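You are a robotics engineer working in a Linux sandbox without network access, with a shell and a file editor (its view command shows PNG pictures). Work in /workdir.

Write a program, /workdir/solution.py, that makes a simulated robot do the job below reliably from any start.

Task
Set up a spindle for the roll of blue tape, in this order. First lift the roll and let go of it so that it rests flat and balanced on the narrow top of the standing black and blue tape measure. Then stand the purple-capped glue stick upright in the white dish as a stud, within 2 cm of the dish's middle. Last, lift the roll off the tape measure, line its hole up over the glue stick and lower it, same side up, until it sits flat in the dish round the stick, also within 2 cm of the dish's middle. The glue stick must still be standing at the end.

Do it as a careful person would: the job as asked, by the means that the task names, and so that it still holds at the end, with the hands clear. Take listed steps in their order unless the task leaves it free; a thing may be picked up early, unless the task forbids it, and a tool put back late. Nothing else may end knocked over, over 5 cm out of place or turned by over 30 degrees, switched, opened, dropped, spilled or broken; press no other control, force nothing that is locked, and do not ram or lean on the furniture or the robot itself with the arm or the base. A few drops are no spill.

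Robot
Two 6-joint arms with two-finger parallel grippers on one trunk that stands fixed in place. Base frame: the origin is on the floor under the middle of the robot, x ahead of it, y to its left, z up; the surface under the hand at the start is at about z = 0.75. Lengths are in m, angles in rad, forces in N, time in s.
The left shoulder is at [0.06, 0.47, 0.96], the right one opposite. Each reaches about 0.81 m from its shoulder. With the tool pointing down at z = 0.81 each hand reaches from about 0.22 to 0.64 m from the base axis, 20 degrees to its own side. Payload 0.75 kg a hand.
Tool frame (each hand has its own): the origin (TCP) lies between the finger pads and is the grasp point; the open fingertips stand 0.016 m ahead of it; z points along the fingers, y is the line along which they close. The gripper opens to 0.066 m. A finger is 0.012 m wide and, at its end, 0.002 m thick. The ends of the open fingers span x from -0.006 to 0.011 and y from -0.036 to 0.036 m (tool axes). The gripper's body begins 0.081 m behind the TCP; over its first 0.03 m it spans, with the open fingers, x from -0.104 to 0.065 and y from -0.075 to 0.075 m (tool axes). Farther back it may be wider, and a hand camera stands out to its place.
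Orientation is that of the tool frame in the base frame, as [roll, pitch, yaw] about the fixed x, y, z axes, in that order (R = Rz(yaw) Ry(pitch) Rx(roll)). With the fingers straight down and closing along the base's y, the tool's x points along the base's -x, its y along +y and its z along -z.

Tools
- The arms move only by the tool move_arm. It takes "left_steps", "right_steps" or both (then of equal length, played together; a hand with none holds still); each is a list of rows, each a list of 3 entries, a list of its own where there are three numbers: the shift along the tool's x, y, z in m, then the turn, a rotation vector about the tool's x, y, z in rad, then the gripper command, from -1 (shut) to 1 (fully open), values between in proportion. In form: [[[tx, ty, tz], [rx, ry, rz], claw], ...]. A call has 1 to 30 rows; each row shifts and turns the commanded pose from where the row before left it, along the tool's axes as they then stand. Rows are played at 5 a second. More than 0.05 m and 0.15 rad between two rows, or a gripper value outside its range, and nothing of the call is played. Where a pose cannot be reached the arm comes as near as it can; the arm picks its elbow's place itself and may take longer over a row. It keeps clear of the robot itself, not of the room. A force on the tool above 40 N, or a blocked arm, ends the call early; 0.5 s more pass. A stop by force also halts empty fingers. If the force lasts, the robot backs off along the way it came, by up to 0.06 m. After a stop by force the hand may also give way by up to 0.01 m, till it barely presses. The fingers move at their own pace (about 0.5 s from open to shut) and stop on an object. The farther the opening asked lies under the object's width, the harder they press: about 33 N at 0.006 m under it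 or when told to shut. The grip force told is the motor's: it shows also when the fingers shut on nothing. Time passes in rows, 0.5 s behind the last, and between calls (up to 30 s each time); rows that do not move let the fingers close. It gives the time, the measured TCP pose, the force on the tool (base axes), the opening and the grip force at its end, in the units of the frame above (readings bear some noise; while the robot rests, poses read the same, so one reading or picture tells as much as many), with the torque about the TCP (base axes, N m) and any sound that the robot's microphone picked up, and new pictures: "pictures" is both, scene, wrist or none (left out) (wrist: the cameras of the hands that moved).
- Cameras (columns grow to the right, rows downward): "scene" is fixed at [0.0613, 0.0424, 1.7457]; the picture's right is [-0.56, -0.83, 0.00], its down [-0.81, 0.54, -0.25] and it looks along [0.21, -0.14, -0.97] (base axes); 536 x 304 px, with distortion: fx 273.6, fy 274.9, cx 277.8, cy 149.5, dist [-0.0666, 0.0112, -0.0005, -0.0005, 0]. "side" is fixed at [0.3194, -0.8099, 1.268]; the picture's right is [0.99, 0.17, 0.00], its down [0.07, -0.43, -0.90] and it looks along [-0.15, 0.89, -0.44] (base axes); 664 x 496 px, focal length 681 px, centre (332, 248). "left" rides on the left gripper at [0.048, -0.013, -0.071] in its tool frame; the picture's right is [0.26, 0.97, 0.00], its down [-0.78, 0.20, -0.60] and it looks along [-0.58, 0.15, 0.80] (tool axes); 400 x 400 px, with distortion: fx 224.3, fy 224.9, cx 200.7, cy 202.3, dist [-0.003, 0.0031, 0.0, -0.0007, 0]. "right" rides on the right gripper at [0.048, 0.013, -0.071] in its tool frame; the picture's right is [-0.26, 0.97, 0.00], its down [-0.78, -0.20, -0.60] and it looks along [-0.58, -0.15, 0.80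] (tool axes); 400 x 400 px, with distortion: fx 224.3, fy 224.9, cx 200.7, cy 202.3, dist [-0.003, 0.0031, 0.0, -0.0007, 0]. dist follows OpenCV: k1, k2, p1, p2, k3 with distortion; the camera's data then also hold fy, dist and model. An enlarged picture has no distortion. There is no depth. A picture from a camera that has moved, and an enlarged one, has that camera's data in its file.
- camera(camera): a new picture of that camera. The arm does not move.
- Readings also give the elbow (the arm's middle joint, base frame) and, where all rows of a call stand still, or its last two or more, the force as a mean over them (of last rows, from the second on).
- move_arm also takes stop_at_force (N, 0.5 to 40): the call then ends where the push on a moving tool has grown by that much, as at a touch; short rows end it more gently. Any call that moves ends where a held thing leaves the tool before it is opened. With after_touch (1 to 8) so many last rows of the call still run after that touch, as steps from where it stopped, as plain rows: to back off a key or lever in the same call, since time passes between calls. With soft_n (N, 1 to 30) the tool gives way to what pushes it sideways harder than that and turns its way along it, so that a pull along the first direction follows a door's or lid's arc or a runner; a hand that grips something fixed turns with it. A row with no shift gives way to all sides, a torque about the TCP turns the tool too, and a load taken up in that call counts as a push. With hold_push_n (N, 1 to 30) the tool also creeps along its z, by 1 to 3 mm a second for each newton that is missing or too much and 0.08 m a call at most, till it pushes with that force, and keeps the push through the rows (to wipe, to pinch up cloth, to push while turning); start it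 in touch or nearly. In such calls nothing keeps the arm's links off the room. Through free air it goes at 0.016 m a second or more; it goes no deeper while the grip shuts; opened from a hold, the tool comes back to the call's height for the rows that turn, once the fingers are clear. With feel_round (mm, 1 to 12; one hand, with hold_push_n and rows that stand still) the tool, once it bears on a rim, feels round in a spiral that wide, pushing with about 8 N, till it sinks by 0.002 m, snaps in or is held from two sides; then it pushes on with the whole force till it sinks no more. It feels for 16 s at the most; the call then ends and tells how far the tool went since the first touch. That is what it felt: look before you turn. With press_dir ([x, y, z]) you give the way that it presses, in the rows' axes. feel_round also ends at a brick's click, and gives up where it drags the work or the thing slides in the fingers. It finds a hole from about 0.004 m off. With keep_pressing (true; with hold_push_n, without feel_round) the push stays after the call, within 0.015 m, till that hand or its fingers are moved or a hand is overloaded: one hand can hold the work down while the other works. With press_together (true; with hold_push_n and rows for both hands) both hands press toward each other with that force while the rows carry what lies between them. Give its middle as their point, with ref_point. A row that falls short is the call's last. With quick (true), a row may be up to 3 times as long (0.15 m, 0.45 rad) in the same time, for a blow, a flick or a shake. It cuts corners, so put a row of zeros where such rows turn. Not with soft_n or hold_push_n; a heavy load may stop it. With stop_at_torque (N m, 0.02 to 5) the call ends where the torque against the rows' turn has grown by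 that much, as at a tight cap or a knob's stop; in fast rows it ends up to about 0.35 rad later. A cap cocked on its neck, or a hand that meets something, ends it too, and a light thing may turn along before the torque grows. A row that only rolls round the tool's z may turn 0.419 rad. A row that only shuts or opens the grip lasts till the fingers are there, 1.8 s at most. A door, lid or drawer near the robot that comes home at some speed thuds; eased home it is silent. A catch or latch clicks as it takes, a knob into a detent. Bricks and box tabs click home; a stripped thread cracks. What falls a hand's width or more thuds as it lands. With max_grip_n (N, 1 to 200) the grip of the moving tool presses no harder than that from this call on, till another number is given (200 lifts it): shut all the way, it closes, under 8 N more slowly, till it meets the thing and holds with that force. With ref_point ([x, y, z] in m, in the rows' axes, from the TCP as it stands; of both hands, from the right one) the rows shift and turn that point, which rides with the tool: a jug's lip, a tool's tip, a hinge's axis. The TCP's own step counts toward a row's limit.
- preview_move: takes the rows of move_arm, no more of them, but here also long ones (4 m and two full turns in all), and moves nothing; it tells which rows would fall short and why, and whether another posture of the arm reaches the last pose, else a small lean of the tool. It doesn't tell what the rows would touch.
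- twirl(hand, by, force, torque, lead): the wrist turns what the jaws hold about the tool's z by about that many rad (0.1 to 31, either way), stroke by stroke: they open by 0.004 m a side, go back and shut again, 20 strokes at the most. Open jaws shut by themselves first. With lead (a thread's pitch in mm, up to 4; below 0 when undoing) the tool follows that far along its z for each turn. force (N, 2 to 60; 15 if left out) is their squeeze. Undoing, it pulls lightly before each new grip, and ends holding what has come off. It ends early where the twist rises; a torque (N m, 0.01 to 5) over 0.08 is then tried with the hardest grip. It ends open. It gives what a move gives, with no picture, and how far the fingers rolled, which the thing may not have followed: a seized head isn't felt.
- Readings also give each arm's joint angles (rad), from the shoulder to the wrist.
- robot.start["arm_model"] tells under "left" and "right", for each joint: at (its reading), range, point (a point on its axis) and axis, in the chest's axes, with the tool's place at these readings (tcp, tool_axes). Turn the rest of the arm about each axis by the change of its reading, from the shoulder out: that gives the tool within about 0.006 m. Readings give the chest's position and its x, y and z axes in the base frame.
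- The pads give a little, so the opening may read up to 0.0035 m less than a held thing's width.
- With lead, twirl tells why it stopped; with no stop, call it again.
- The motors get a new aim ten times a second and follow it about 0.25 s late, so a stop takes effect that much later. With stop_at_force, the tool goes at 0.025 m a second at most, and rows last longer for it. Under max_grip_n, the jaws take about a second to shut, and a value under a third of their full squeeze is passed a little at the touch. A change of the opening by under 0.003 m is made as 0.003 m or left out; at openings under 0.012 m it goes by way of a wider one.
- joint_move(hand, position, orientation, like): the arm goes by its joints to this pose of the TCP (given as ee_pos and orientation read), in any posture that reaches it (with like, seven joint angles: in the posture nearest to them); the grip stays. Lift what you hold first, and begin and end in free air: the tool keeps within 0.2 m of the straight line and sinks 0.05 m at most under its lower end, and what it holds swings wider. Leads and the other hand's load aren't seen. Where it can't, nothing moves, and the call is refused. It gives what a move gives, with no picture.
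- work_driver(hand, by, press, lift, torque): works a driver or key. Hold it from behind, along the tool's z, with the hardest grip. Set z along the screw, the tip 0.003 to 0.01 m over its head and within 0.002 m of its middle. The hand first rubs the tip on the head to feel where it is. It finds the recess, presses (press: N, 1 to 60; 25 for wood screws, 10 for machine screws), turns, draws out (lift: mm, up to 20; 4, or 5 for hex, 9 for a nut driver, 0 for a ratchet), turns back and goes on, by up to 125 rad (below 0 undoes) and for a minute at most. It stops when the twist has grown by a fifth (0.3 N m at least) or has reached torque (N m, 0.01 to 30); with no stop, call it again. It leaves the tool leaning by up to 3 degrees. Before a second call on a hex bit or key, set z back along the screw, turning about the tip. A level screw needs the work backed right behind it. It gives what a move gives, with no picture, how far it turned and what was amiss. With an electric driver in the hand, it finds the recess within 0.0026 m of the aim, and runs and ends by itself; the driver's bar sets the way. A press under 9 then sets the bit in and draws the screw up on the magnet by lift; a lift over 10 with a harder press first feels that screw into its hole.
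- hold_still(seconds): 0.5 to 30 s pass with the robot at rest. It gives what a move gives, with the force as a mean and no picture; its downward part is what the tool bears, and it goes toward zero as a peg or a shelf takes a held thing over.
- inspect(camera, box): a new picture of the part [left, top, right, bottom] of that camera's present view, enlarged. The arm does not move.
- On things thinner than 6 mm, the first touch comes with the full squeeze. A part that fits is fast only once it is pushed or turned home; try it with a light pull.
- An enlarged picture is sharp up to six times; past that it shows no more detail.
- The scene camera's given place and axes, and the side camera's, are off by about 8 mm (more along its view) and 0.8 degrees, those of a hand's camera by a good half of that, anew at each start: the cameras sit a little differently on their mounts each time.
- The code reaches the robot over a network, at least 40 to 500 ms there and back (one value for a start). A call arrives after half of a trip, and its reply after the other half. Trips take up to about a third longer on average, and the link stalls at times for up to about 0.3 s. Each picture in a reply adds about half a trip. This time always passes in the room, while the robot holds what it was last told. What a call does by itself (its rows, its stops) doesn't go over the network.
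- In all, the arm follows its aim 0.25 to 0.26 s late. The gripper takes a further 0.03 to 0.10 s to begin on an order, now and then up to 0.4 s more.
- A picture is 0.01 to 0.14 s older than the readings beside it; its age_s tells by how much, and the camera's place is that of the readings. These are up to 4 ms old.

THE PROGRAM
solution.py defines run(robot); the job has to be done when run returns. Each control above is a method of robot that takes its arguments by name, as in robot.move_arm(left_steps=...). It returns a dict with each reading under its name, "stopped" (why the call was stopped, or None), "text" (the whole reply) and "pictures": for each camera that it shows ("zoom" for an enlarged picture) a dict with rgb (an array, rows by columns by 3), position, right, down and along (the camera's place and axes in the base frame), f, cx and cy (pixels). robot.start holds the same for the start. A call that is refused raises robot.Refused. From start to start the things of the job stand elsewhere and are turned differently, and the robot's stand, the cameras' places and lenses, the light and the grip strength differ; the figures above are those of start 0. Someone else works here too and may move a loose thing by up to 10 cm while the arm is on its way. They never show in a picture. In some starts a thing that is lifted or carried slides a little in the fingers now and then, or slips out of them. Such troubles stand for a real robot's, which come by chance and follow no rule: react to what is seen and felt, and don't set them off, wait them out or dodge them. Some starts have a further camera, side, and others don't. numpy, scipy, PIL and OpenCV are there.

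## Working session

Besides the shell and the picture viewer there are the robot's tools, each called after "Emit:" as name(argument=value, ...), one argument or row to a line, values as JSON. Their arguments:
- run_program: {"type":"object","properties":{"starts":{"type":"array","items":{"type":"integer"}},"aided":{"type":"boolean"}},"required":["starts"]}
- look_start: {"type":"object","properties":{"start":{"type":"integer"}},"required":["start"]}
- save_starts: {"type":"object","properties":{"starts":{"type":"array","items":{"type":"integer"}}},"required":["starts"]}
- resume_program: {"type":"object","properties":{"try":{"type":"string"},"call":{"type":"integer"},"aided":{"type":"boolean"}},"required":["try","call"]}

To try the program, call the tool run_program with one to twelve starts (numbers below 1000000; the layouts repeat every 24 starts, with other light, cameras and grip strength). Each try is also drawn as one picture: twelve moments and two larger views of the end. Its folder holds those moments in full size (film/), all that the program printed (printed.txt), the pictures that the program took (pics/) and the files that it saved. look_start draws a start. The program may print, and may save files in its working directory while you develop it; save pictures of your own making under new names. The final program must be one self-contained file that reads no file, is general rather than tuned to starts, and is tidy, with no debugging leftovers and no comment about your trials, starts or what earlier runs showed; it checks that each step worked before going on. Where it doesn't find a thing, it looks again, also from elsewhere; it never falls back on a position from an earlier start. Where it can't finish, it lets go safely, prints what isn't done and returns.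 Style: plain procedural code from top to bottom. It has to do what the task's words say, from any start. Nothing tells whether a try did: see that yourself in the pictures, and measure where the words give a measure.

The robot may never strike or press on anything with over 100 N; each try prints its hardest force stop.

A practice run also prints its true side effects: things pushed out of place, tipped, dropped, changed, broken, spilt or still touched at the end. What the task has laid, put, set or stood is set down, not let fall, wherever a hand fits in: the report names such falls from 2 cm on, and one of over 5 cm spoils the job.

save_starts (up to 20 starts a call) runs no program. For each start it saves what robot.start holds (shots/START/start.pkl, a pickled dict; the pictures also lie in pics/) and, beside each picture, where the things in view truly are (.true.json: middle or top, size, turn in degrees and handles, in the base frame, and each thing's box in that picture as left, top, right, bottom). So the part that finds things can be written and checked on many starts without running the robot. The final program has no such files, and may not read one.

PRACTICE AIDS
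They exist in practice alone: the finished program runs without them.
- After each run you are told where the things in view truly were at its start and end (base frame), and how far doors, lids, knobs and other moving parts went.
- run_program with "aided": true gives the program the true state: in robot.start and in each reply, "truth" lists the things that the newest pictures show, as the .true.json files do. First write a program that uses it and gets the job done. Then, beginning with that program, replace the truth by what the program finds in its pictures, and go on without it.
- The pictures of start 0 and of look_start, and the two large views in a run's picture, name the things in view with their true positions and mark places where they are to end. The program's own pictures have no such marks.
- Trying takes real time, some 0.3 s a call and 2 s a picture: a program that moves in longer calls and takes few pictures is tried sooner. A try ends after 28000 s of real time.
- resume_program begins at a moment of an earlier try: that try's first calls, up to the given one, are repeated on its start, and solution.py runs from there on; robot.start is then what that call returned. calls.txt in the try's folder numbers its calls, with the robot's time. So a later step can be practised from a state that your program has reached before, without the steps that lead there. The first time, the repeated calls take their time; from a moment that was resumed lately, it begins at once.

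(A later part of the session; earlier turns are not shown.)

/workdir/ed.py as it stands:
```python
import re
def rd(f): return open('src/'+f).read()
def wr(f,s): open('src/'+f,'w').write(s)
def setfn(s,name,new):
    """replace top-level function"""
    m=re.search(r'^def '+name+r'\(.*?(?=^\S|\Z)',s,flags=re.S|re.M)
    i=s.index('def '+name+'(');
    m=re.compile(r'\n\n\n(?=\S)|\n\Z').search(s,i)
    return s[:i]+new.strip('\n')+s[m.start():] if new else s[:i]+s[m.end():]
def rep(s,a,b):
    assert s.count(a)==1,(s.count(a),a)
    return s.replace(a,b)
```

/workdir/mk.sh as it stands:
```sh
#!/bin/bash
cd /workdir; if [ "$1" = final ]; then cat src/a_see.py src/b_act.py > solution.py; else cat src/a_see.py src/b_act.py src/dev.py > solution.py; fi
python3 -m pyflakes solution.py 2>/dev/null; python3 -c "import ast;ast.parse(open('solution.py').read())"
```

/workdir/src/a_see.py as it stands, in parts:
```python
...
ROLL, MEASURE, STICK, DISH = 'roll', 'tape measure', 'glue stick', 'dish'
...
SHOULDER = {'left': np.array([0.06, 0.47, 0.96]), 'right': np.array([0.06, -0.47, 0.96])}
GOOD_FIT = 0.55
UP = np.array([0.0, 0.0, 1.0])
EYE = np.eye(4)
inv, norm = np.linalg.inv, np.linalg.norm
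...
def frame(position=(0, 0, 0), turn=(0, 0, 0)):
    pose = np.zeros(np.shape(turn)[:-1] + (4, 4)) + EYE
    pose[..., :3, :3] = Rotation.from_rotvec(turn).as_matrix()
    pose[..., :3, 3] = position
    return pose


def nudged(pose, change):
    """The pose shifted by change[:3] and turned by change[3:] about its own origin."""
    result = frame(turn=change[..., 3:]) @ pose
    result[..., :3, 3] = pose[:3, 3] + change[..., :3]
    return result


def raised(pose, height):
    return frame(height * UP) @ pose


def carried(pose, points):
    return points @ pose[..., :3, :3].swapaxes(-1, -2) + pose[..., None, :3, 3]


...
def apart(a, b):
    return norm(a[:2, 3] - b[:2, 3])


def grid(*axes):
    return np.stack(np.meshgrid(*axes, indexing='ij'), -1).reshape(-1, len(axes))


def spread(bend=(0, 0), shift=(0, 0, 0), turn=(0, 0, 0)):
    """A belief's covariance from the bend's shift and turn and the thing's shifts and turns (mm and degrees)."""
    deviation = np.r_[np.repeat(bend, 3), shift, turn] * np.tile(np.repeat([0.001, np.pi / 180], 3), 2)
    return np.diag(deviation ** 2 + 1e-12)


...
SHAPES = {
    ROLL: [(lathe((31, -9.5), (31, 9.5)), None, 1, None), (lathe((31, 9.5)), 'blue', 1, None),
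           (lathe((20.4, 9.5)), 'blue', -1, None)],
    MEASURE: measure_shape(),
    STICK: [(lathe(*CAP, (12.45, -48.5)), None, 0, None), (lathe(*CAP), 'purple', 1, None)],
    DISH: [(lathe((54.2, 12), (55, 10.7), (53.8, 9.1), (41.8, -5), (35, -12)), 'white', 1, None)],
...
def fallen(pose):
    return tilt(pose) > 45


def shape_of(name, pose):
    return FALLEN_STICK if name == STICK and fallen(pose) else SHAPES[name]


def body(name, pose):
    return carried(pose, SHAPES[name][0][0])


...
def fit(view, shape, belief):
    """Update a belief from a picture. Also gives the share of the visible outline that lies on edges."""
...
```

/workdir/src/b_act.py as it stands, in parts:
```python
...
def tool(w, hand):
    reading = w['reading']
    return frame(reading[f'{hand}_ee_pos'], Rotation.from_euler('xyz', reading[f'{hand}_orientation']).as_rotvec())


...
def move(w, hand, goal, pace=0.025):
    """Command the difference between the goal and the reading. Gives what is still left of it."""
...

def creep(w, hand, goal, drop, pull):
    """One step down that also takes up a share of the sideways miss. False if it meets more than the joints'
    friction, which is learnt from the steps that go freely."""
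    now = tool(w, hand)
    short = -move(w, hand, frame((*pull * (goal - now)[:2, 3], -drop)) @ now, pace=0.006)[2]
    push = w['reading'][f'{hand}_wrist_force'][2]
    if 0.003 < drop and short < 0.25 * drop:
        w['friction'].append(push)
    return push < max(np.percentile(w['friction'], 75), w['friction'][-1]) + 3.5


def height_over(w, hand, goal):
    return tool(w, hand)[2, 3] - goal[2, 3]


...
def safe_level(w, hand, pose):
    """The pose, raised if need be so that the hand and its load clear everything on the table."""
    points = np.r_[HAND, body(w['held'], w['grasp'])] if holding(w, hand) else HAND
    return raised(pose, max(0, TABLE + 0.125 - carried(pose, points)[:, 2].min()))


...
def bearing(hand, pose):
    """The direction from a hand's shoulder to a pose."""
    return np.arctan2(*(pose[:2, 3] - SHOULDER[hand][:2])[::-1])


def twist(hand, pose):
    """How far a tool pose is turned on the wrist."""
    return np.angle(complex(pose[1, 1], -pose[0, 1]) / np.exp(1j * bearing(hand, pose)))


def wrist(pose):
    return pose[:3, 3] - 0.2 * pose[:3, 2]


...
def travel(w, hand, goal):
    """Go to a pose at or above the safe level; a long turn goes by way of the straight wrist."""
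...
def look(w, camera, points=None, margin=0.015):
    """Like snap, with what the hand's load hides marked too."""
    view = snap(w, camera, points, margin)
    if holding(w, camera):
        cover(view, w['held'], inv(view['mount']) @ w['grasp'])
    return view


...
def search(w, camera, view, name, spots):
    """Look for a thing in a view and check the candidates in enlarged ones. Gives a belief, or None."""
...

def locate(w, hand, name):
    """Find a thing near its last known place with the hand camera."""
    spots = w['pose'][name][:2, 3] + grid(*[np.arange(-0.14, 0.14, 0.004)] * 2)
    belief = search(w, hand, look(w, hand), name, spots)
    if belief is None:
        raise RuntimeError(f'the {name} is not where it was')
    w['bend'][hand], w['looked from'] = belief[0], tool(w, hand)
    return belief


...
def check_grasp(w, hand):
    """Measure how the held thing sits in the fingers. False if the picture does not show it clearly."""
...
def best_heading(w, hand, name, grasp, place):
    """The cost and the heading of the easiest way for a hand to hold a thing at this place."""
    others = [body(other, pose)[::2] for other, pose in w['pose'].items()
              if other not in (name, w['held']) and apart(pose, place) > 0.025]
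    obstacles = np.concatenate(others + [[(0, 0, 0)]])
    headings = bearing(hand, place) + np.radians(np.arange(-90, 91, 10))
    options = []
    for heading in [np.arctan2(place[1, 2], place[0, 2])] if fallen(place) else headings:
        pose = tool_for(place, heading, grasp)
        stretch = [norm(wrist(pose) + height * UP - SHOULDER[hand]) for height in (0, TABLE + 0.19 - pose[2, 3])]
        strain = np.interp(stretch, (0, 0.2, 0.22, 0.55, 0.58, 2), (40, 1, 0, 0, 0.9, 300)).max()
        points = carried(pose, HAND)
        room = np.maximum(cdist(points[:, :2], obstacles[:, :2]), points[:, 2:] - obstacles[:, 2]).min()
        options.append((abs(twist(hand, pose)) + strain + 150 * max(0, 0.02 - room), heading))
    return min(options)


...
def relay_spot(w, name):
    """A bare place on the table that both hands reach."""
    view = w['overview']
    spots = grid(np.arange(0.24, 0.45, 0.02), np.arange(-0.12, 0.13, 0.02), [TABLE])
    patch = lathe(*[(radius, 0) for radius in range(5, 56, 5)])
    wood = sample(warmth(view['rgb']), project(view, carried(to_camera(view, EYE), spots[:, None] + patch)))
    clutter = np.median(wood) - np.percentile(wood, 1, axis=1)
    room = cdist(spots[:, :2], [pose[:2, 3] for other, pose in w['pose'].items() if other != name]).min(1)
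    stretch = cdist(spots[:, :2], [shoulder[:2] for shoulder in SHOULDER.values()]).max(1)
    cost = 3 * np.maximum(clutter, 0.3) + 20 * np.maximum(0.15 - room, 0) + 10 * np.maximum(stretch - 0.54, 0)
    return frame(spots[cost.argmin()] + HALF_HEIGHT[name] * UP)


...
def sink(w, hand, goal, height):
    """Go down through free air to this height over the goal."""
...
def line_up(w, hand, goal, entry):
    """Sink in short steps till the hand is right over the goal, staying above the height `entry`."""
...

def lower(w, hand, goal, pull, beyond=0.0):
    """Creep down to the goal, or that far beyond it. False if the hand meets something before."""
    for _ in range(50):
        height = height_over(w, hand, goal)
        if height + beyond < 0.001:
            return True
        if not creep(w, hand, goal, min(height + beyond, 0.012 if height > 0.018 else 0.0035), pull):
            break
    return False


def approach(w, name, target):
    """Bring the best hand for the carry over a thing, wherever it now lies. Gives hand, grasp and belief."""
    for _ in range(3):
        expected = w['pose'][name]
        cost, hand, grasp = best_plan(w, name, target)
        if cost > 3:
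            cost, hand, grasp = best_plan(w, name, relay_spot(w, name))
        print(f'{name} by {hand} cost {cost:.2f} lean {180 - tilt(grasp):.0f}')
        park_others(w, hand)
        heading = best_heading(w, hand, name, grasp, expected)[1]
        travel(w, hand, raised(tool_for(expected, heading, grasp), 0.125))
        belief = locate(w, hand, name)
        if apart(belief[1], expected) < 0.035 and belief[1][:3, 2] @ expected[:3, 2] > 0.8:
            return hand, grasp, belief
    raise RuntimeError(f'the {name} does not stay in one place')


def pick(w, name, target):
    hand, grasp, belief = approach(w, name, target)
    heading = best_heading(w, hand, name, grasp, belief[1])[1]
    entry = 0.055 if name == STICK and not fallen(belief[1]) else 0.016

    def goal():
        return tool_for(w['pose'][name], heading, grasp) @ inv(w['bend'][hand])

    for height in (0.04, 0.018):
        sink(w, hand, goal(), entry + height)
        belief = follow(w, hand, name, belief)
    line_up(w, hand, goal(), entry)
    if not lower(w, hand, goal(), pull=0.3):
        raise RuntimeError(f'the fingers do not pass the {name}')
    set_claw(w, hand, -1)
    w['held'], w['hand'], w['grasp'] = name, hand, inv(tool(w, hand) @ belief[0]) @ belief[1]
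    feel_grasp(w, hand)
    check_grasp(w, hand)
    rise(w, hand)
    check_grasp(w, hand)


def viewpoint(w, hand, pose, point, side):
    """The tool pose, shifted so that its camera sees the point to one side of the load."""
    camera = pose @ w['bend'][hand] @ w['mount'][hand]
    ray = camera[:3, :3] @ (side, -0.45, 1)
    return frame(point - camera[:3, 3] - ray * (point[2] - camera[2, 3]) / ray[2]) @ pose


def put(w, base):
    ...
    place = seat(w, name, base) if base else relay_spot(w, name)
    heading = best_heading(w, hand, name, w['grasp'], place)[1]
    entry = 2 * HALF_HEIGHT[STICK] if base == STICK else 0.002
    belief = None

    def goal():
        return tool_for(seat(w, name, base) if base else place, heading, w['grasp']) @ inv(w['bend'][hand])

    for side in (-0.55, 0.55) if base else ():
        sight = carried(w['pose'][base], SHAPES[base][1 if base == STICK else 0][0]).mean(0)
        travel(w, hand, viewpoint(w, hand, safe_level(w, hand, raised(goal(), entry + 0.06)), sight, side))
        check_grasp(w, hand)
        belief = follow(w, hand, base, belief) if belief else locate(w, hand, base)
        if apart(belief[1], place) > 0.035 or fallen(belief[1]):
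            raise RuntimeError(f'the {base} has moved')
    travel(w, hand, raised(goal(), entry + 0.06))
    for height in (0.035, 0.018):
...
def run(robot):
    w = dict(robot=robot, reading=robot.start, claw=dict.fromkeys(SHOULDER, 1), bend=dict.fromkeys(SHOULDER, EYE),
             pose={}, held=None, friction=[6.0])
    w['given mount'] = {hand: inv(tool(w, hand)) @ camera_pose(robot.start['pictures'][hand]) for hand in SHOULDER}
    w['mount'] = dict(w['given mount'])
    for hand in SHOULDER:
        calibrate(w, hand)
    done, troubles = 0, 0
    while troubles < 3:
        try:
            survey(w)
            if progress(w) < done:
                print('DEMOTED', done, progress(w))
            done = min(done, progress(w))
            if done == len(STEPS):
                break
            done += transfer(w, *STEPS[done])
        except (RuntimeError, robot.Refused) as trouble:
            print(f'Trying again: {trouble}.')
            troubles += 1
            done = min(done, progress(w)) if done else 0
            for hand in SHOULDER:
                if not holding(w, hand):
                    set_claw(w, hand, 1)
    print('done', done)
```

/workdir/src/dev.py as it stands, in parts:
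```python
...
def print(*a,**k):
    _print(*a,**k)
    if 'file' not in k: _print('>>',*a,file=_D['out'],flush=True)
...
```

```bash
cd /workdir && python3 - <<'EOF'
exec(open('ed.py').read())
s=rd('b_act.py')
s=setfn(s,'creep','''
def creep(w, hand, goal, drop, pull):
    """One step down that also takes up a share of the sideways miss, the outward part of it by the wrist alone.
    False if it meets more than the joints' friction, which is learnt from the steps that go freely."""
    now = tool(w, hand)
    miss = pull * (goal - now)[:3, 3] * (1, 1, 0)
    outward = frame(turn=bearing(hand, now) * UP)[:3, 0]
    swing = np.cross(outward, UP) * (miss @ outward) / WRIST
    short = -move(w, hand, nudged(now, np.r_[miss - drop * UP, swing]), pace=0.006)[2]
    push = w['reading'][f'{hand}_wrist_force'][2]
    if drop > 0.003 and short < 0.25 * drop:
        w['friction'].append(push)
    return push < max(np.percentile(w['friction'], 75), w['friction'][-1]) + 3.5
''')
s=rep(s,"pose[:3, 3] - 0.2 * pose[:3, 2]","pose[:3, 3] - WRIST * pose[:3, 2]")
s=setfn(s,'lower','''
def lower(w, hand, goal, pull, beyond=0.0):
    """Creep down to the goal, or that far beyond it. False if the hand meets something before."""
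    aim = height_over(w, hand, goal)
    while (height := height_over(w, hand, goal)) > 0.001 - beyond:
        drop = min(height + beyond, 0.012 if height > 0.018 else 0.0035)
        aim -= drop
        if aim < height - 0.045 or not creep(w, hand, goal, drop, pull):
            return False
    return True
''')
s=rep(s,"""        room = np.maximum(cdist(points[:, :2], obstacles[:, :2]), points[:, 2:] - obstacles[:, 2]).min()
        options.append((abs(twist(hand, pose)) + strain + 150 * max(0, 0.02 - room), heading))""",
"""        room = np.maximum(cdist(points[:, :2], obstacles[:, :2]), points[:, 2:] - obstacles[:, 2]).min()
        off_platform = (points[:, ::2] - PLATFORM_EDGE).max(1).min()
        crowding = 150 * max(0, 0.02 - room) + 300 * max(0, 0.008 - off_platform)
        options.append((abs(twist(hand, pose)) + strain + crowding, heading))""")
s=rep(s,"np.arange(0.24, 0.45, 0.02)","np.arange(0.27, 0.45, 0.02)")
old=s[s.index("    for side in (-0.55, 0.55) if base"):s.index("    line_up(w, hand, goal(), entry)\n    if lower(")]
new='''    for side in np.array([-1, 1]) * (0.5 if name == ROLL else 0.2) if base else ():
        sight = carried(w['pose'][base], SHAPES[base][1 if base == STICK else 0][0]).mean(0)
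        travel(w, hand, viewpoint(w, hand, safe_level(w, hand, raised(goal(), entry + 0.06)), sight, side))
        check_grasp(w, hand)
        belief = follow(w, hand, base, belief)[0] if belief else locate(w, hand, base)
        if belief and (apart(belief[1], place) > 0.035 or fallen(belief[1])):
            raise RuntimeError(f'the {base} has moved')
    if base and not belief:
        raise RuntimeError(f'the {base} is not where it was')
    travel(w, hand, raised(goal(), entry + 0.06))
    sightings = 0
    for height in (0.035, 0.018):
        sink(w, hand, goal(), entry + height)
        check_grasp(w, hand)
        if base:
            belief, share = follow(w, hand, base, belief)
            sightings += share > GOOD_FIT
    if base and not sightings:
        print('NO NEAR SIGHTING')
'''
s=s.replace(old,new)
s=setfn(s,'locate','''
def locate(w, hand, name):
    """Find a thing near its last known place with the hand camera. Gives a belief, or None."""
    spots = w['pose'][name][:2, 3] + grid(*[np.arange(-0.14, 0.14, 0.004)] * 2)
    belief = search(w, hand, look(w, hand), name, spots)
    if belief:
        w['bend'][hand], w['looked from'] = belief[0], tool(w, hand)
    return belief
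''')
s=setfn(s,'follow','''
def follow(w, hand, name, belief):
    """Update a belief from where the hand is now, if the picture shows the thing. Also gives the fit's share."""
    bend, pose, covariance = belief
    way = norm(tool(w, hand)[:3, 3] - w['looked from'][:3, 3])
    belief = bend, pose, covariance + spread((0.5 + 10 * way, 0.15 + 3 * way))
    better, share = fit(look(w, hand, body(name, pose)), shape_of(name, pose), belief)
    if share > GOOD_FIT:
        belief = better
    w['bend'][hand], w['pose'][name], w['looked from'] = belief[0], belief[1], tool(w, hand)
    return belief, share
''')
s=rep(s,"""        belief = locate(w, hand, name)
        if apart(belief[1], expected) < 0.035 and belief[1][:3, 2] @ expected[:3, 2] > 0.8:
            return hand, grasp, belief
    raise RuntimeError(f'the {name} does not stay in one place')""","""        belief = locate(w, hand, name)
        if not belief:
            break
        if apart(belief[1], expected) < 0.035 and belief[1][:3, 2] @ expected[:3, 2] > 0.8:
            return hand, grasp, belief
    raise RuntimeError(f'the {name} is not where it was')""")
s=rep(s,"""        belief = follow(w, hand, name, belief)
    line_up""","""        belief, share = follow(w, hand, name, belief)
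        if share < GOOD_FIT:
            raise RuntimeError(f'the {name} is not where it was')
    line_up""")
s=rep(s,"(side, -0.45, 1)","(side, -0.4, 1)")
s=rep(s,"while troubles < 3","while troubles < 4")
wr('b_act.py',s)
s=rd('a_see.py')
s=rep(s,"GOOD_FIT = 0.55\n","WRIST = 0.2  # from the wrist's middle to the grasp point\nPLATFORM_EDGE = (0.18, 0.832)  # x and z of the edge of the robot's own platform, which the arm keeps clear of\nGOOD_FIT = 0.55\n")
wr('a_see.py',s)
EOF
./mk.sh
```

```text
(no output)
```

Emit:
run_program(
  starts=[1,2,3,6,8,9],
  aided=true,
)

```text
start 1: the program ran to its end; ended at 519 s after 413 calls; force stops 0; side effects: insulating tape tipped; picture: runs/013_start1/film.png
truly, at the start (base frame, m): insulating tape middle [0.325, -0.122, 0.759], turned -164.0 degrees; tape measure middle [0.42, 0.124, 0.783], turned 1.0 degrees; glue stick middle [0.402, -0.278, 0.798], turned -79.0 degrees; trinket dish middle [0.461, -0.161, 0.762], turned -146.0 degrees; spool of fishing line middle [0.365, -0.478, 0.76], turned -90.0 degrees; scale hook middle [0.531, -0.033, 0.757], turned to -0.1 degrees (shut -100.0, open 100.0); battery lid catch middle [0.586, -0.049, 0.778], turned to -0.0 degrees (shut 0.0, open 30.0); battery lid middle [0.6, -0.035, 0.778], turned to -0.0 degrees (shut 0.0, open 120.0); scale power button middle [0.648, -0.018, 0.78], slid to -0.0 (shut 0.0, open 0.002); scale zero button middle [0.648, -0.035, 0.78], slid to -0.0 (shut 0.0, open 0.002); scale unit button middle [0.648, -0.053, 0.78], slid to -0.0 (shut 0.0, open 0.002); shad lure middle [0.634, 0.181, 0.757], turned -99.0 degrees; fish scale middle [0.655, -0.035, 0.764], turned -91.0 degrees; small link pack middle [0.667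, 0.115, 0.754], turned -77.0 degrees; mouse pad middle [0.709, -0.195, 0.751], turned -91.0 degrees; pliers middle [0.742, -0.552, 0.758], turned -82.0 degrees
truly, at the end (base frame, m): insulating tape middle [0.462, -0.159, 0.767], turned -161.0 degrees; tape measure middle [0.418, 0.125, 0.783], turned 1.0 degrees; glue stick middle [0.461, -0.16, 0.806], turned -69.0 degrees; trinket dish middle [0.461, -0.161, 0.762], turned -146.0 degrees; spool of fishing line middle [0.365, -0.478, 0.76], turned -90.0 degrees; charging cord middle [0.61, 0.515, 0.755]
truly, parts that move: scale hook turns from -100 (shut) to 100 (open) degrees: -0.1 at the start, -0.1 to -0.1 on the way, -0.1 at the end; battery lid catch turns from 0 (shut) to 30 (open) degrees: -0 at the start, -0 to -0 on the way, -0 at the end; battery lid turns from 0 (shut) to 120 (open) degrees: -0 at the start, -0 to -0 on the way, -0 at the end; scale power button slides from 0 (shut) to 2 (open) mm: -0 at the start, -0 to -0 on the way, -0 at the end; scale zero button slides from 0 (shut) to 2 (open) mm: -0 at the start, -0 to -0 on the way, -0 at the end; scale unit button slides from 0 (shut) to 2 (open) mm: -0 at the start, -0 to -0 on the way, -0 at the end; scale ring turns from -100 (shut) to 100 (open) degrees: 15.1 at the start, 15.1 to 15.1 on the way, 15.1 at the end; load stem slides from -1 (shut) to 6 (open) mm: -0 at the start, -0 to -0 on the way, -0 at the end
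roll by left cost 2.01 lean 25
NO NEAR SIGHTING
touch at -3.4
Trying again: the roll is not where it should be.
roll by left cost 0.00 lean 0
touch at -2.7
roll put on tape measure: off [-1.2 -2.  -2.4] mm, tilt 2.6
glue stick by right cost 0.00 lean 0
touch at 1.5
glue stick put on dish: off [-0.1  0.3  1.6] mm, tilt 0.3
roll by left cost 0.17 lean 5
touch at 1.4
roll put on None: off [ 0.  -3.3  2.3] mm, tilt 0.3
roll by right cost 0.00 lean 0
touch at 1.1
roll put on glue stick: off [0.9 0.6 1.2] mm, tilt 0.2
done 3
calls 413 fits 167 cpu 18

start 2: the program ran to its end; ended at 1168 s after 1171 calls; force stops 0; side effects: insulating tape tipped; picture: runs/013_start2/film.png
truly, at the start (base frame, m): insulating tape middle [0.427, 0.001, 0.759], turned 150.0 degrees; tape measure middle [0.41, 0.286, 0.783], turned 142.0 degrees; glue stick middle [0.321, -0.338, 0.798], turned -123.0 degrees; trinket dish middle [0.321, -0.175, 0.762], turned 123.0 degrees; spool of fishing line middle [0.365, -0.466, 0.76], turned -90.0 degrees; scale hook middle [0.531, 0.017, 0.757], turned to -0.1 degrees (shut -100.0, open 100.0); battery lid middle [0.6, 0.016, 0.778], turned to -0.0 degrees (shut 0.0, open 120.0); treble hook middle [0.608, 0.196, 0.757], turned 175.0 degrees; scale power button middle [0.649, 0.033, 0.78], slid to -0.0 (shut 0.0, open 0.002); scale zero button middle [0.648, 0.015, 0.78], slid to -0.0 (shut 0.0, open 0.002); treble hook middle [0.6, 0.246, 0.757], turned 170.0 degrees; scale unit button middle [0.648, -0.002, 0.78], slid to -0.0 (shut 0.0, open 0.002); fish scale middle [0.655, 0.015, 0.764], turned -91.0 degrees; shad lure middle [0.634, 0.231, 0.757], turned -99.0 degrees; small link pack middle [0.667, 0.166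, 0.754], turned -77.0 degrees; mouse pad middle [0.709, -0.144, 0.751], turned -90.0 degrees
truly, at the end (base frame, m): insulating tape middle [0.324, -0.172, 0.767], turned 28.0 degrees; tape measure middle [0.408, 0.287, 0.783], turned 142.0 degrees; glue stick middle [0.322, -0.173, 0.806], turned -101.0 degrees; trinket dish middle [0.321, -0.174, 0.762], turned 123.0 degrees; spool of fishing line middle [0.365, -0.466, 0.76], turned -90.0 degrees; charging cord middle [0.61, 0.565, 0.755]
truly, parts that move: scale hook turns from -100 (shut) to 100 (open) degrees: -0.1 at the start, -0.1 to -0.1 on the way, -0.1 at the end; battery lid turns from 0 (shut) to 120 (open) degrees: -0 at the start, -0 to -0 on the way, -0 at the end; scale power button slides from 0 (shut) to 2 (open) mm: -0 at the start, -0 to -0 on the way, -0 at the end; scale zero button slides from 0 (shut) to 2 (open) mm: -0 at the start, -0 to -0 on the way, -0 at the end; scale unit button slides from 0 (shut) to 2 (open) mm: -0 at the start, -0 to -0 on the way, -0 at the end; load stem slides from -1 (shut) to 6 (open) mm: -0 at the start, -0 to -0 on the way, -0 at the end; battery lid catch turns from 0 (shut) to 30 (open) degrees: -0 at the start, -0 to -0 on the way, -0 at the end; scale ring turns from -100 (shut) to 100 (open) degrees: 15.1 at the start, 15.1 to 15.1 on the way, 15.1 at the end
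roll by left cost 0.78 lean 20
touch at -1.9
roll put on tape measure: off [ 1.  -0.5 -1.5] mm, tilt 0.5
glue stick by right cost 0.00 lean 0
touch at 1.8
glue stick put on dish: off [-1.3  1.1  1.7] mm, tilt 0.6
roll by left cost 0.17 lean 5
touch at -1.6
roll put on None: off [ 0.5 -2.2 -1.3] mm, tilt 0.4
roll by right cost 0.00 lean 0
touch at 0.3
Trying again: the glue stick is not where it should be.
roll by right cost 0.00 lean 0
touch at -2.2
roll put on None: off [ 0.8  1.5 -2.1] mm, tilt 0.3
roll by left cost 0.88 lean 10
touch at -1.9
roll put on tape measure: off [ 1.2 -0.5 -1.3] mm, tilt 0.1
glue stick by right cost 0.00 lean 0
touch at 2.2
glue stick put on dish: off [-1.2  0.7  1.9] mm, tilt 0.6
roll by left cost 0.17 lean 5
touch at -1.4
roll put on None: off [-0.2 -0.5 -0.8] mm, tilt 0.1
roll by right cost 0.17 lean 0
touch at 0.8
roll put on glue stick: off [1.4 0.7 1.6] mm, tilt 0.8
DEMOTED 3 0
roll by right cost 0.00 lean 0
touch at -1.8
roll put on None: off [ 0.1  1.8 -1.5] mm, tilt 0.1
roll by left cost 0.91 lean 0
Trying again: the roll is not in the fingers.
roll by left cost 1.04 lean 0
touch at -1.8
roll put on tape measure: off [ 1.9 -0.4 -1.1] mm, tilt 0.6
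glue stick by right cost 0.00 lean 0
touch at 1.6
glue stick put on dish: off [-0.3  0.8  1.6] mm, tilt 0.5
roll by left cost 0.17 lean 5
touch at -1.6
roll put on None: off [-0.6  0.  -1.1] mm, tilt 0.2
roll by right cost 0.17 lean 0
touch at 1.2
roll put on glue stick: off [1.6 1.3 1.5] mm, tilt 1.0
done 3
calls 1171 fits 500 cpu 56

start 3: the program ran to its end; ended at 312 s after 338 calls; force stops 0; side effects: none; picture: runs/013_start3/film.png
truly, at the start (base frame, m): insulating tape middle [0.363, -0.04, 0.759], turned -160.0 degrees; tape measure middle [0.41, 0.144, 0.783], turned 14.0 degrees; glue stick middle [0.428, -0.423, 0.798], turned -95.0 degrees; trinket dish middle [0.384, -0.168, 0.762], turned 118.0 degrees; spool of fishing line middle [0.365, -0.512, 0.76], turned -90.0 degrees; scale hook middle [0.531, 0.017, 0.757], turned to -0.1 degrees (shut -100.0, open 100.0); scale ring middle [0.557, 0.016, 0.764], turned to 15.1 degrees (shut -100.0, open 100.0); load stem middle [0.568, 0.016, 0.764], slid to -0.0 (shut -0.001, open 0.006); battery lid middle [0.6, 0.015, 0.778], turned to -0.0 degrees (shut 0.0, open 120.0); mouse pad middle [0.709, -0.145, 0.751], turned -91.0 degrees; scale zero button middle [0.648, 0.015, 0.78], slid to -0.0 (shut 0.0, open 0.002); scale power button middle [0.649, 0.032, 0.78], slid to -0.0 (shut 0.0, open 0.002); scale unit button middle [0.648, -0.003, 0.78], slid to -0.0 (shut 0.0, open 0.002)
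truly, at the end (base frame, m): insulating tape middle [0.387, -0.169, 0.767], turned 167.0 degrees; tape measure middle [0.409, 0.144, 0.783], turned 14.0 degrees; glue stick middle [0.386, -0.168, 0.806], turned -60.0 degrees; trinket dish middle [0.384, -0.168, 0.762], turned 118.0 degrees; spool of fishing line middle [0.365, -0.512, 0.76], turned -90.0 degrees; charging cord middle [0.61, 0.565, 0.755]
truly, parts that move: scale hook turns from -100 (shut) to 100 (open) degrees: -0.1 at the start, -0.1 to -0.1 on the way, -0.1 at the end; scale ring turns from -100 (shut) to 100 (open) degrees: 15.1 at the start, 15.1 to 15.1 on the way, 15.1 at the end; load stem slides from -1 (shut) to 6 (open) mm: -0 at the start, -0 to -0 on the way, -0 at the end; battery lid turns from 0 (shut) to 120 (open) degrees: -0 at the start, -0 to -0 on the way, -0 at the end; scale zero button slides from 0 (shut) to 2 (open) mm: -0 at the start, -0 to -0 on the way, -0 at the end; scale power button slides from 0 (shut) to 2 (open) mm: -0 at the start, -0 to -0 on the way, -0 at the end; scale unit button slides from 0 (shut) to 2 (open) mm: -0 at the start, -0 to -0 on the way, -0 at the end; battery lid catch turns from 0 (shut) to 30 (open) degrees: -0 at the start, -0 to -0 on the way, -0 at the end
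roll by left cost 0.81 lean 20
touch at -0.4
roll put on tape measure: off [ 2.3 -0.1 -0.7] mm, tilt 2.8
glue stick by right cost 0.00 lean 0
touch at 2.1
glue stick put on dish: off [1.1 0.6 1.6] mm, tilt 0.7
roll by left cost 0.18 lean 5
touch at -0.2
roll put on None: off [ 2.6 -2.2 -0.6] mm, tilt 0.9
roll by right cost 0.00 lean 0
touch at 1.2
roll put on glue stick: off [ 0.7 -1.5  0.2] mm, tilt 0.3
done 3
calls 338 fits 122 cpu 14

start 6: the program ran to its end; ended at 272 s after 321 calls; force stops 0; side effects: none; picture: runs/013_start6/film.png
truly, at the start (base frame, m): insulating tape middle [0.322, 0.044, 0.759], turned 57.0 degrees; tape measure middle [0.393, 0.168, 0.783], turned 41.0 degrees; glue stick middle [0.432, -0.271, 0.798], turned 153.0 degrees; trinket dish middle [0.45, 0.013, 0.762], turned -82.0 degrees; scale hook middle [0.531, -0.033, 0.757], turned to -0.1 degrees (shut -100.0, open 100.0); scale ring middle [0.557, -0.034, 0.764], turned to 15.1 degrees (shut -100.0, open 100.0); load stem middle [0.568, -0.034, 0.764], slid to -0.0 (shut -0.001, open 0.006); battery lid catch middle [0.586, -0.049, 0.778], turned to -0.0 degrees (shut 0.0, open 30.0); battery lid middle [0.6, -0.034, 0.778], turned to -0.0 degrees (shut 0.0, open 120.0); shad lure middle [0.634, 0.181, 0.757], turned -99.0 degrees; scale power button middle [0.649, -0.017, 0.78], slid to -0.0 (shut 0.0, open 0.002); scale zero button middle [0.648, -0.035, 0.78], slid to -0.0 (shut 0.0, open 0.002); scale unit button middle [0.648, -0.052, 0.78], slid to -0.0 (shut 0.0, open 0.002); small link pack middle [0.667, 0.116, 0.754], turned -77.0 degrees; fish scale middle [0.655, -0.035, 0.764], turned -91.0 degrees
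truly, at the end (base frame, m): insulating tape middle [0.455, 0.017, 0.767], turned 56.0 degrees; tape measure middle [0.392, 0.168, 0.783], turned 42.0 degrees; glue stick middle [0.456, 0.02, 0.806], turned -176.0 degrees; trinket dish middle [0.453, 0.015, 0.762], turned -80.0 degrees; spool of fishing line middle [0.462, -0.41, 0.76], turned -90.0 degrees; laptop charger middle [0.275, 0.79, 0.8], turned -90.0 degrees; charging cord middle [0.61, 0.515, 0.755]
truly, parts that move: scale hook turns from -100 (shut) to 100 (open) degrees: -0.1 at the start, -0.1 to -0.1 on the way, -0.1 at the end; scale ring turns from -100 (shut) to 100 (open) degrees: 15.1 at the start, 15.1 to 15.1 on the way, 15.1 at the end; load stem slides from -1 (shut) to 6 (open) mm: -0 at the start, -0 to -0 on the way, -0 at the end; battery lid catch turns from 0 (shut) to 30 (open) degrees: -0 at the start, -0 to -0 on the way, -0 at the end; battery lid turns from 0 (shut) to 120 (open) degrees: -0 at the start, -0 to -0 on the way, -0 at the end; scale power button slides from 0 (shut) to 2 (open) mm: -0 at the start, -0 to -0 on the way, -0 at the end; scale zero button slides from 0 (shut) to 2 (open) mm: -0 at the start, -0 to -0 on the way, -0 at the end; scale unit button slides from 0 (shut) to 2 (open) mm: -0 at the start, -0 to -0 on the way, -0 at the end
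roll by left cost 0.00 lean 0
Trying again: the tape measure is not where it was.
Trying again: the tape measure is not where it was.
touch at -1.9
roll put on tape measure: off [ 1.4 -0.9 -1.5] mm, tilt 2.5
glue stick by right cost 0.91 lean 25
touch at 0.9
glue stick put on dish: off [2.8 3.5 0.6] mm, tilt 0.3
roll by left cost 0.88 lean 25
touch at -0.4
roll put on glue stick: off [-1.5 -2.4  0.3] mm, tilt 0.2
done 3
calls 321 fits 166 cpu 17

start 8: the program ran to its end; ended at 433 s after 378 calls; force stops 0; side effects: none; picture: runs/013_start8/film.png
truly, at the start (base frame, m): insulating tape middle [0.399, 0.038, 0.759], turned -140.0 degrees; tape measure middle [0.42, 0.192, 0.783], turned -12.0 degrees; glue stick middle [0.297, -0.181, 0.798], turned -98.0 degrees; trinket dish middle [0.45, -0.107, 0.762], turned -76.0 degrees; scale hook middle [0.531, -0.083, 0.757], turned to -0.1 degrees (shut -100.0, open 100.0); battery lid catch middle [0.586, -0.099, 0.778], turned to -0.0 degrees (shut 0.0, open 30.0); battery lid middle [0.6, -0.085, 0.778], turned to -0.0 degrees (shut 0.0, open 120.0); spool of fishing line middle [0.365, -0.428, 0.76], turned -90.0 degrees; scale unit button middle [0.648, -0.103, 0.78], slid to -0.0 (shut 0.0, open 0.002); scale zero button middle [0.648, -0.085, 0.78], slid to -0.0 (shut 0.0, open 0.002); fish scale middle [0.655, -0.085, 0.764], turned -91.0 degrees; mouse pad middle [0.709, -0.245, 0.751], turned -91.0 degrees; computer mouse middle [0.728, -0.223, 0.771], turned -80.0 degrees; shad lure middle [0.634, 0.131, 0.757], turned -99.0 degrees; small link pack middle [0.667, 0.065, 0.754], turned -77.0 degrees; link pack lid middle [0.703, 0.071, 0.76], turned to -0.0 degrees (shut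 0.0, open 170.0)
truly, at the end (base frame, m): insulating tape middle [0.454, -0.106, 0.767], turned 175.0 degrees; tape measure middle [0.419, 0.193, 0.783], turned -12.0 degrees; glue stick middle [0.452, -0.107, 0.806], turned -108.0 degrees; trinket dish middle [0.45, -0.107, 0.762], turned -76.0 degrees; spool of fishing line middle [0.365, -0.428, 0.76], turned -90.0 degrees; laptop charger middle [0.275, 0.74, 0.8], turned -90.0 degrees; charging cord middle [0.61, 0.465, 0.755]
truly, parts that move: scale hook turns from -100 (shut) to 100 (open) degrees: -0.1 at the start, -0.1 to -0.1 on the way, -0.1 at the end; battery lid catch turns from 0 (shut) to 30 (open) degrees: -0 at the start, -0 to -0 on the way, -0 at the end; battery lid turns from 0 (shut) to 120 (open) degrees: -0 at the start, -0 to -0 on the way, -0 at the end; scale unit button slides from 0 (shut) to 2 (open) mm: -0 at the start, -0 to -0 on the way, -0 at the end; scale zero button slides from 0 (shut) to 2 (open) mm: -0 at the start, -0 to -0 on the way, -0 at the end; link pack lid turns from 0 (shut) to 170 (open) degrees: -0 at the start, -0 to -0 on the way, -0 at the end; scroll wheel turns from 0 (shut) to 360 (open) degrees: 0 at the start, 0 to 0 on the way, 0 at the end; scale power button slides from 0 (shut) to 2 (open) mm: -0 at the start, -0 to -0 on the way, -0 at the end
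roll by left cost 0.52 lean 15
Trying again: the roll is not where it was.
roll by left cost 0.17 lean 5
Trying again: the tape measure has moved.
touch at -0.1
roll put on tape measure: off [ 2.2 -0.9 -0.4] mm, tilt 3.5
glue stick by right cost 0.17 lean 5
touch at 1.3
glue stick put on dish: off [0.9 0.2 1.2] mm, tilt 1.0
roll by left cost 0.17 lean 5
touch at 0.4
roll put on None: off [ 1.9 -1.3  0.1] mm, tilt 0.6
roll by right cost 0.17 lean 5
NO NEAR SIGHTING
touch at -0.4
roll put on glue stick: off [ 1.3  0.8 -0.3] mm, tilt 0.3
done 3
calls 378 fits 142 cpu 14

start 9: the program ran to its end; ended at 15 s after 18 calls; force stops 0; side effects: none; picture: runs/013_start9/film.png
truly, at the start (base frame, m): insulating tape middle [0.276, 0.187, 0.759], turned 152.0 degrees; tape measure middle [0.224, 0.345, 0.783], turned 62.0 degrees; glue stick middle [0.444, -0.096, 0.798], turned 5.0 degrees; trinket dish middle [0.293, -0.012, 0.762], turned -55.0 degrees; battery lid catch middle [0.413, 0.344, 0.778], turned to -0.0 degrees (shut 0.0, open 30.0); battery lid middle [0.413, 0.365, 0.778], turned to -0.0 degrees (shut 0.0, open 120.0); load stem middle [0.39, 0.342, 0.764], slid to -0.0 (shut -0.001, open 0.006); scale unit button middle [0.46, 0.386, 0.78], slid to -0.0 (shut 0.0, open 0.002); scale ring middle [0.383, 0.335, 0.764], turned to 15.1 degrees (shut -100.0, open 100.0); scale zero button middle [0.448, 0.398, 0.78], slid to -0.0 (shut 0.0, open 0.002); scale power button middle [0.436, 0.411, 0.78], slid to -0.0 (shut 0.0, open 0.002); scale hook middle [0.363, 0.316, 0.757], turned to -0.1 degrees (shut -100.0, open 100.0); fish scale middle [0.452, 0.403, 0.764], turned -46.0 degrees; computer mouse middle [0.601, 0.357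, 0.771], turned -35.0 degrees; scroll wheel middle [0.615, 0.377, 0.774], turned to 0.0 degrees (shut 0.0, open 360.0); mouse pad middle [0.604, 0.329, 0.751], turned -45.0 degrees
truly, at the end (base frame, m): insulating tape middle [0.276, 0.187, 0.759], turned 152.0 degrees; tape measure middle [0.224, 0.345, 0.783], turned 62.0 degrees; glue stick middle [0.444, -0.096, 0.798], turned 5.0 degrees; trinket dish middle [0.293, -0.012, 0.762], turned -55.0 degrees; battery lid catch middle [0.413, 0.344, 0.778], turned to -0.0 degrees (shut 0.0, open 30.0); battery lid middle [0.413, 0.365, 0.778], turned to -0.0 degrees (shut 0.0, open 120.0); load stem middle [0.39, 0.342, 0.764], slid to -0.0 (shut -0.001, open 0.006); scale ring middle [0.383, 0.335, 0.764], turned to 15.1 degrees (shut -100.0, open 100.0); scale unit button middle [0.46, 0.386, 0.78], slid to -0.0 (shut 0.0, open 0.002); scale zero button middle [0.448, 0.398, 0.78], slid to -0.0 (shut 0.0, open 0.002); scale power button middle [0.436, 0.411, 0.78], slid to -0.0 (shut 0.0, open 0.002); scale hook middle [0.363, 0.316, 0.757], turned to -0.1 degrees (shut -100.0, open 100.0); fish scale middle [0.452, 0.403, 0.764], turned -46.0 degrees; computer mouse middle [0.601, 0.357, 0.771], turned -35.0 degrees; scroll wheel middle [0.615, 0.377, 0.774], turned to 0.0 degrees (shut 0.0, open 360.0); mouse pad middle [0.604, 0.329, 0.751], turned -45.0 degrees
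truly, parts that move: battery lid catch turns from 0 (shut) to 30 (open) degrees: -0 at the start, -0 to -0 on the way, -0 at the end; battery lid turns from 0 (shut) to 120 (open) degrees: -0 at the start, -0 to -0 on the way, -0 at the end; load stem slides from -1 (shut) to 6 (open) mm: -0 at the start, -0 to -0 on the way, -0 at the end; scale unit button slides from 0 (shut) to 2 (open) mm: -0 at the start, -0 to -0 on the way, -0 at the end; scale ring turns from -100 (shut) to 100 (open) degrees: 15.1 at the start, 15.1 to 15.1 on the way, 15.1 at the end; scale zero button slides from 0 (shut) to 2 (open) mm: -0 at the start, -0 to -0 on the way, -0 at the end; scale power button slides from 0 (shut) to 2 (open) mm: -0 at the start, -0 to -0 on the way, -0 at the end; scale hook turns from -100 (shut) to 100 (open) degrees: -0.1 at the start, -0.1 to -0.1 on the way, -0.1 at the end
EXC RuntimeError: the left fingertips cannot be made out ['calibrate']
calls 18 fits 6 cpu 0
```

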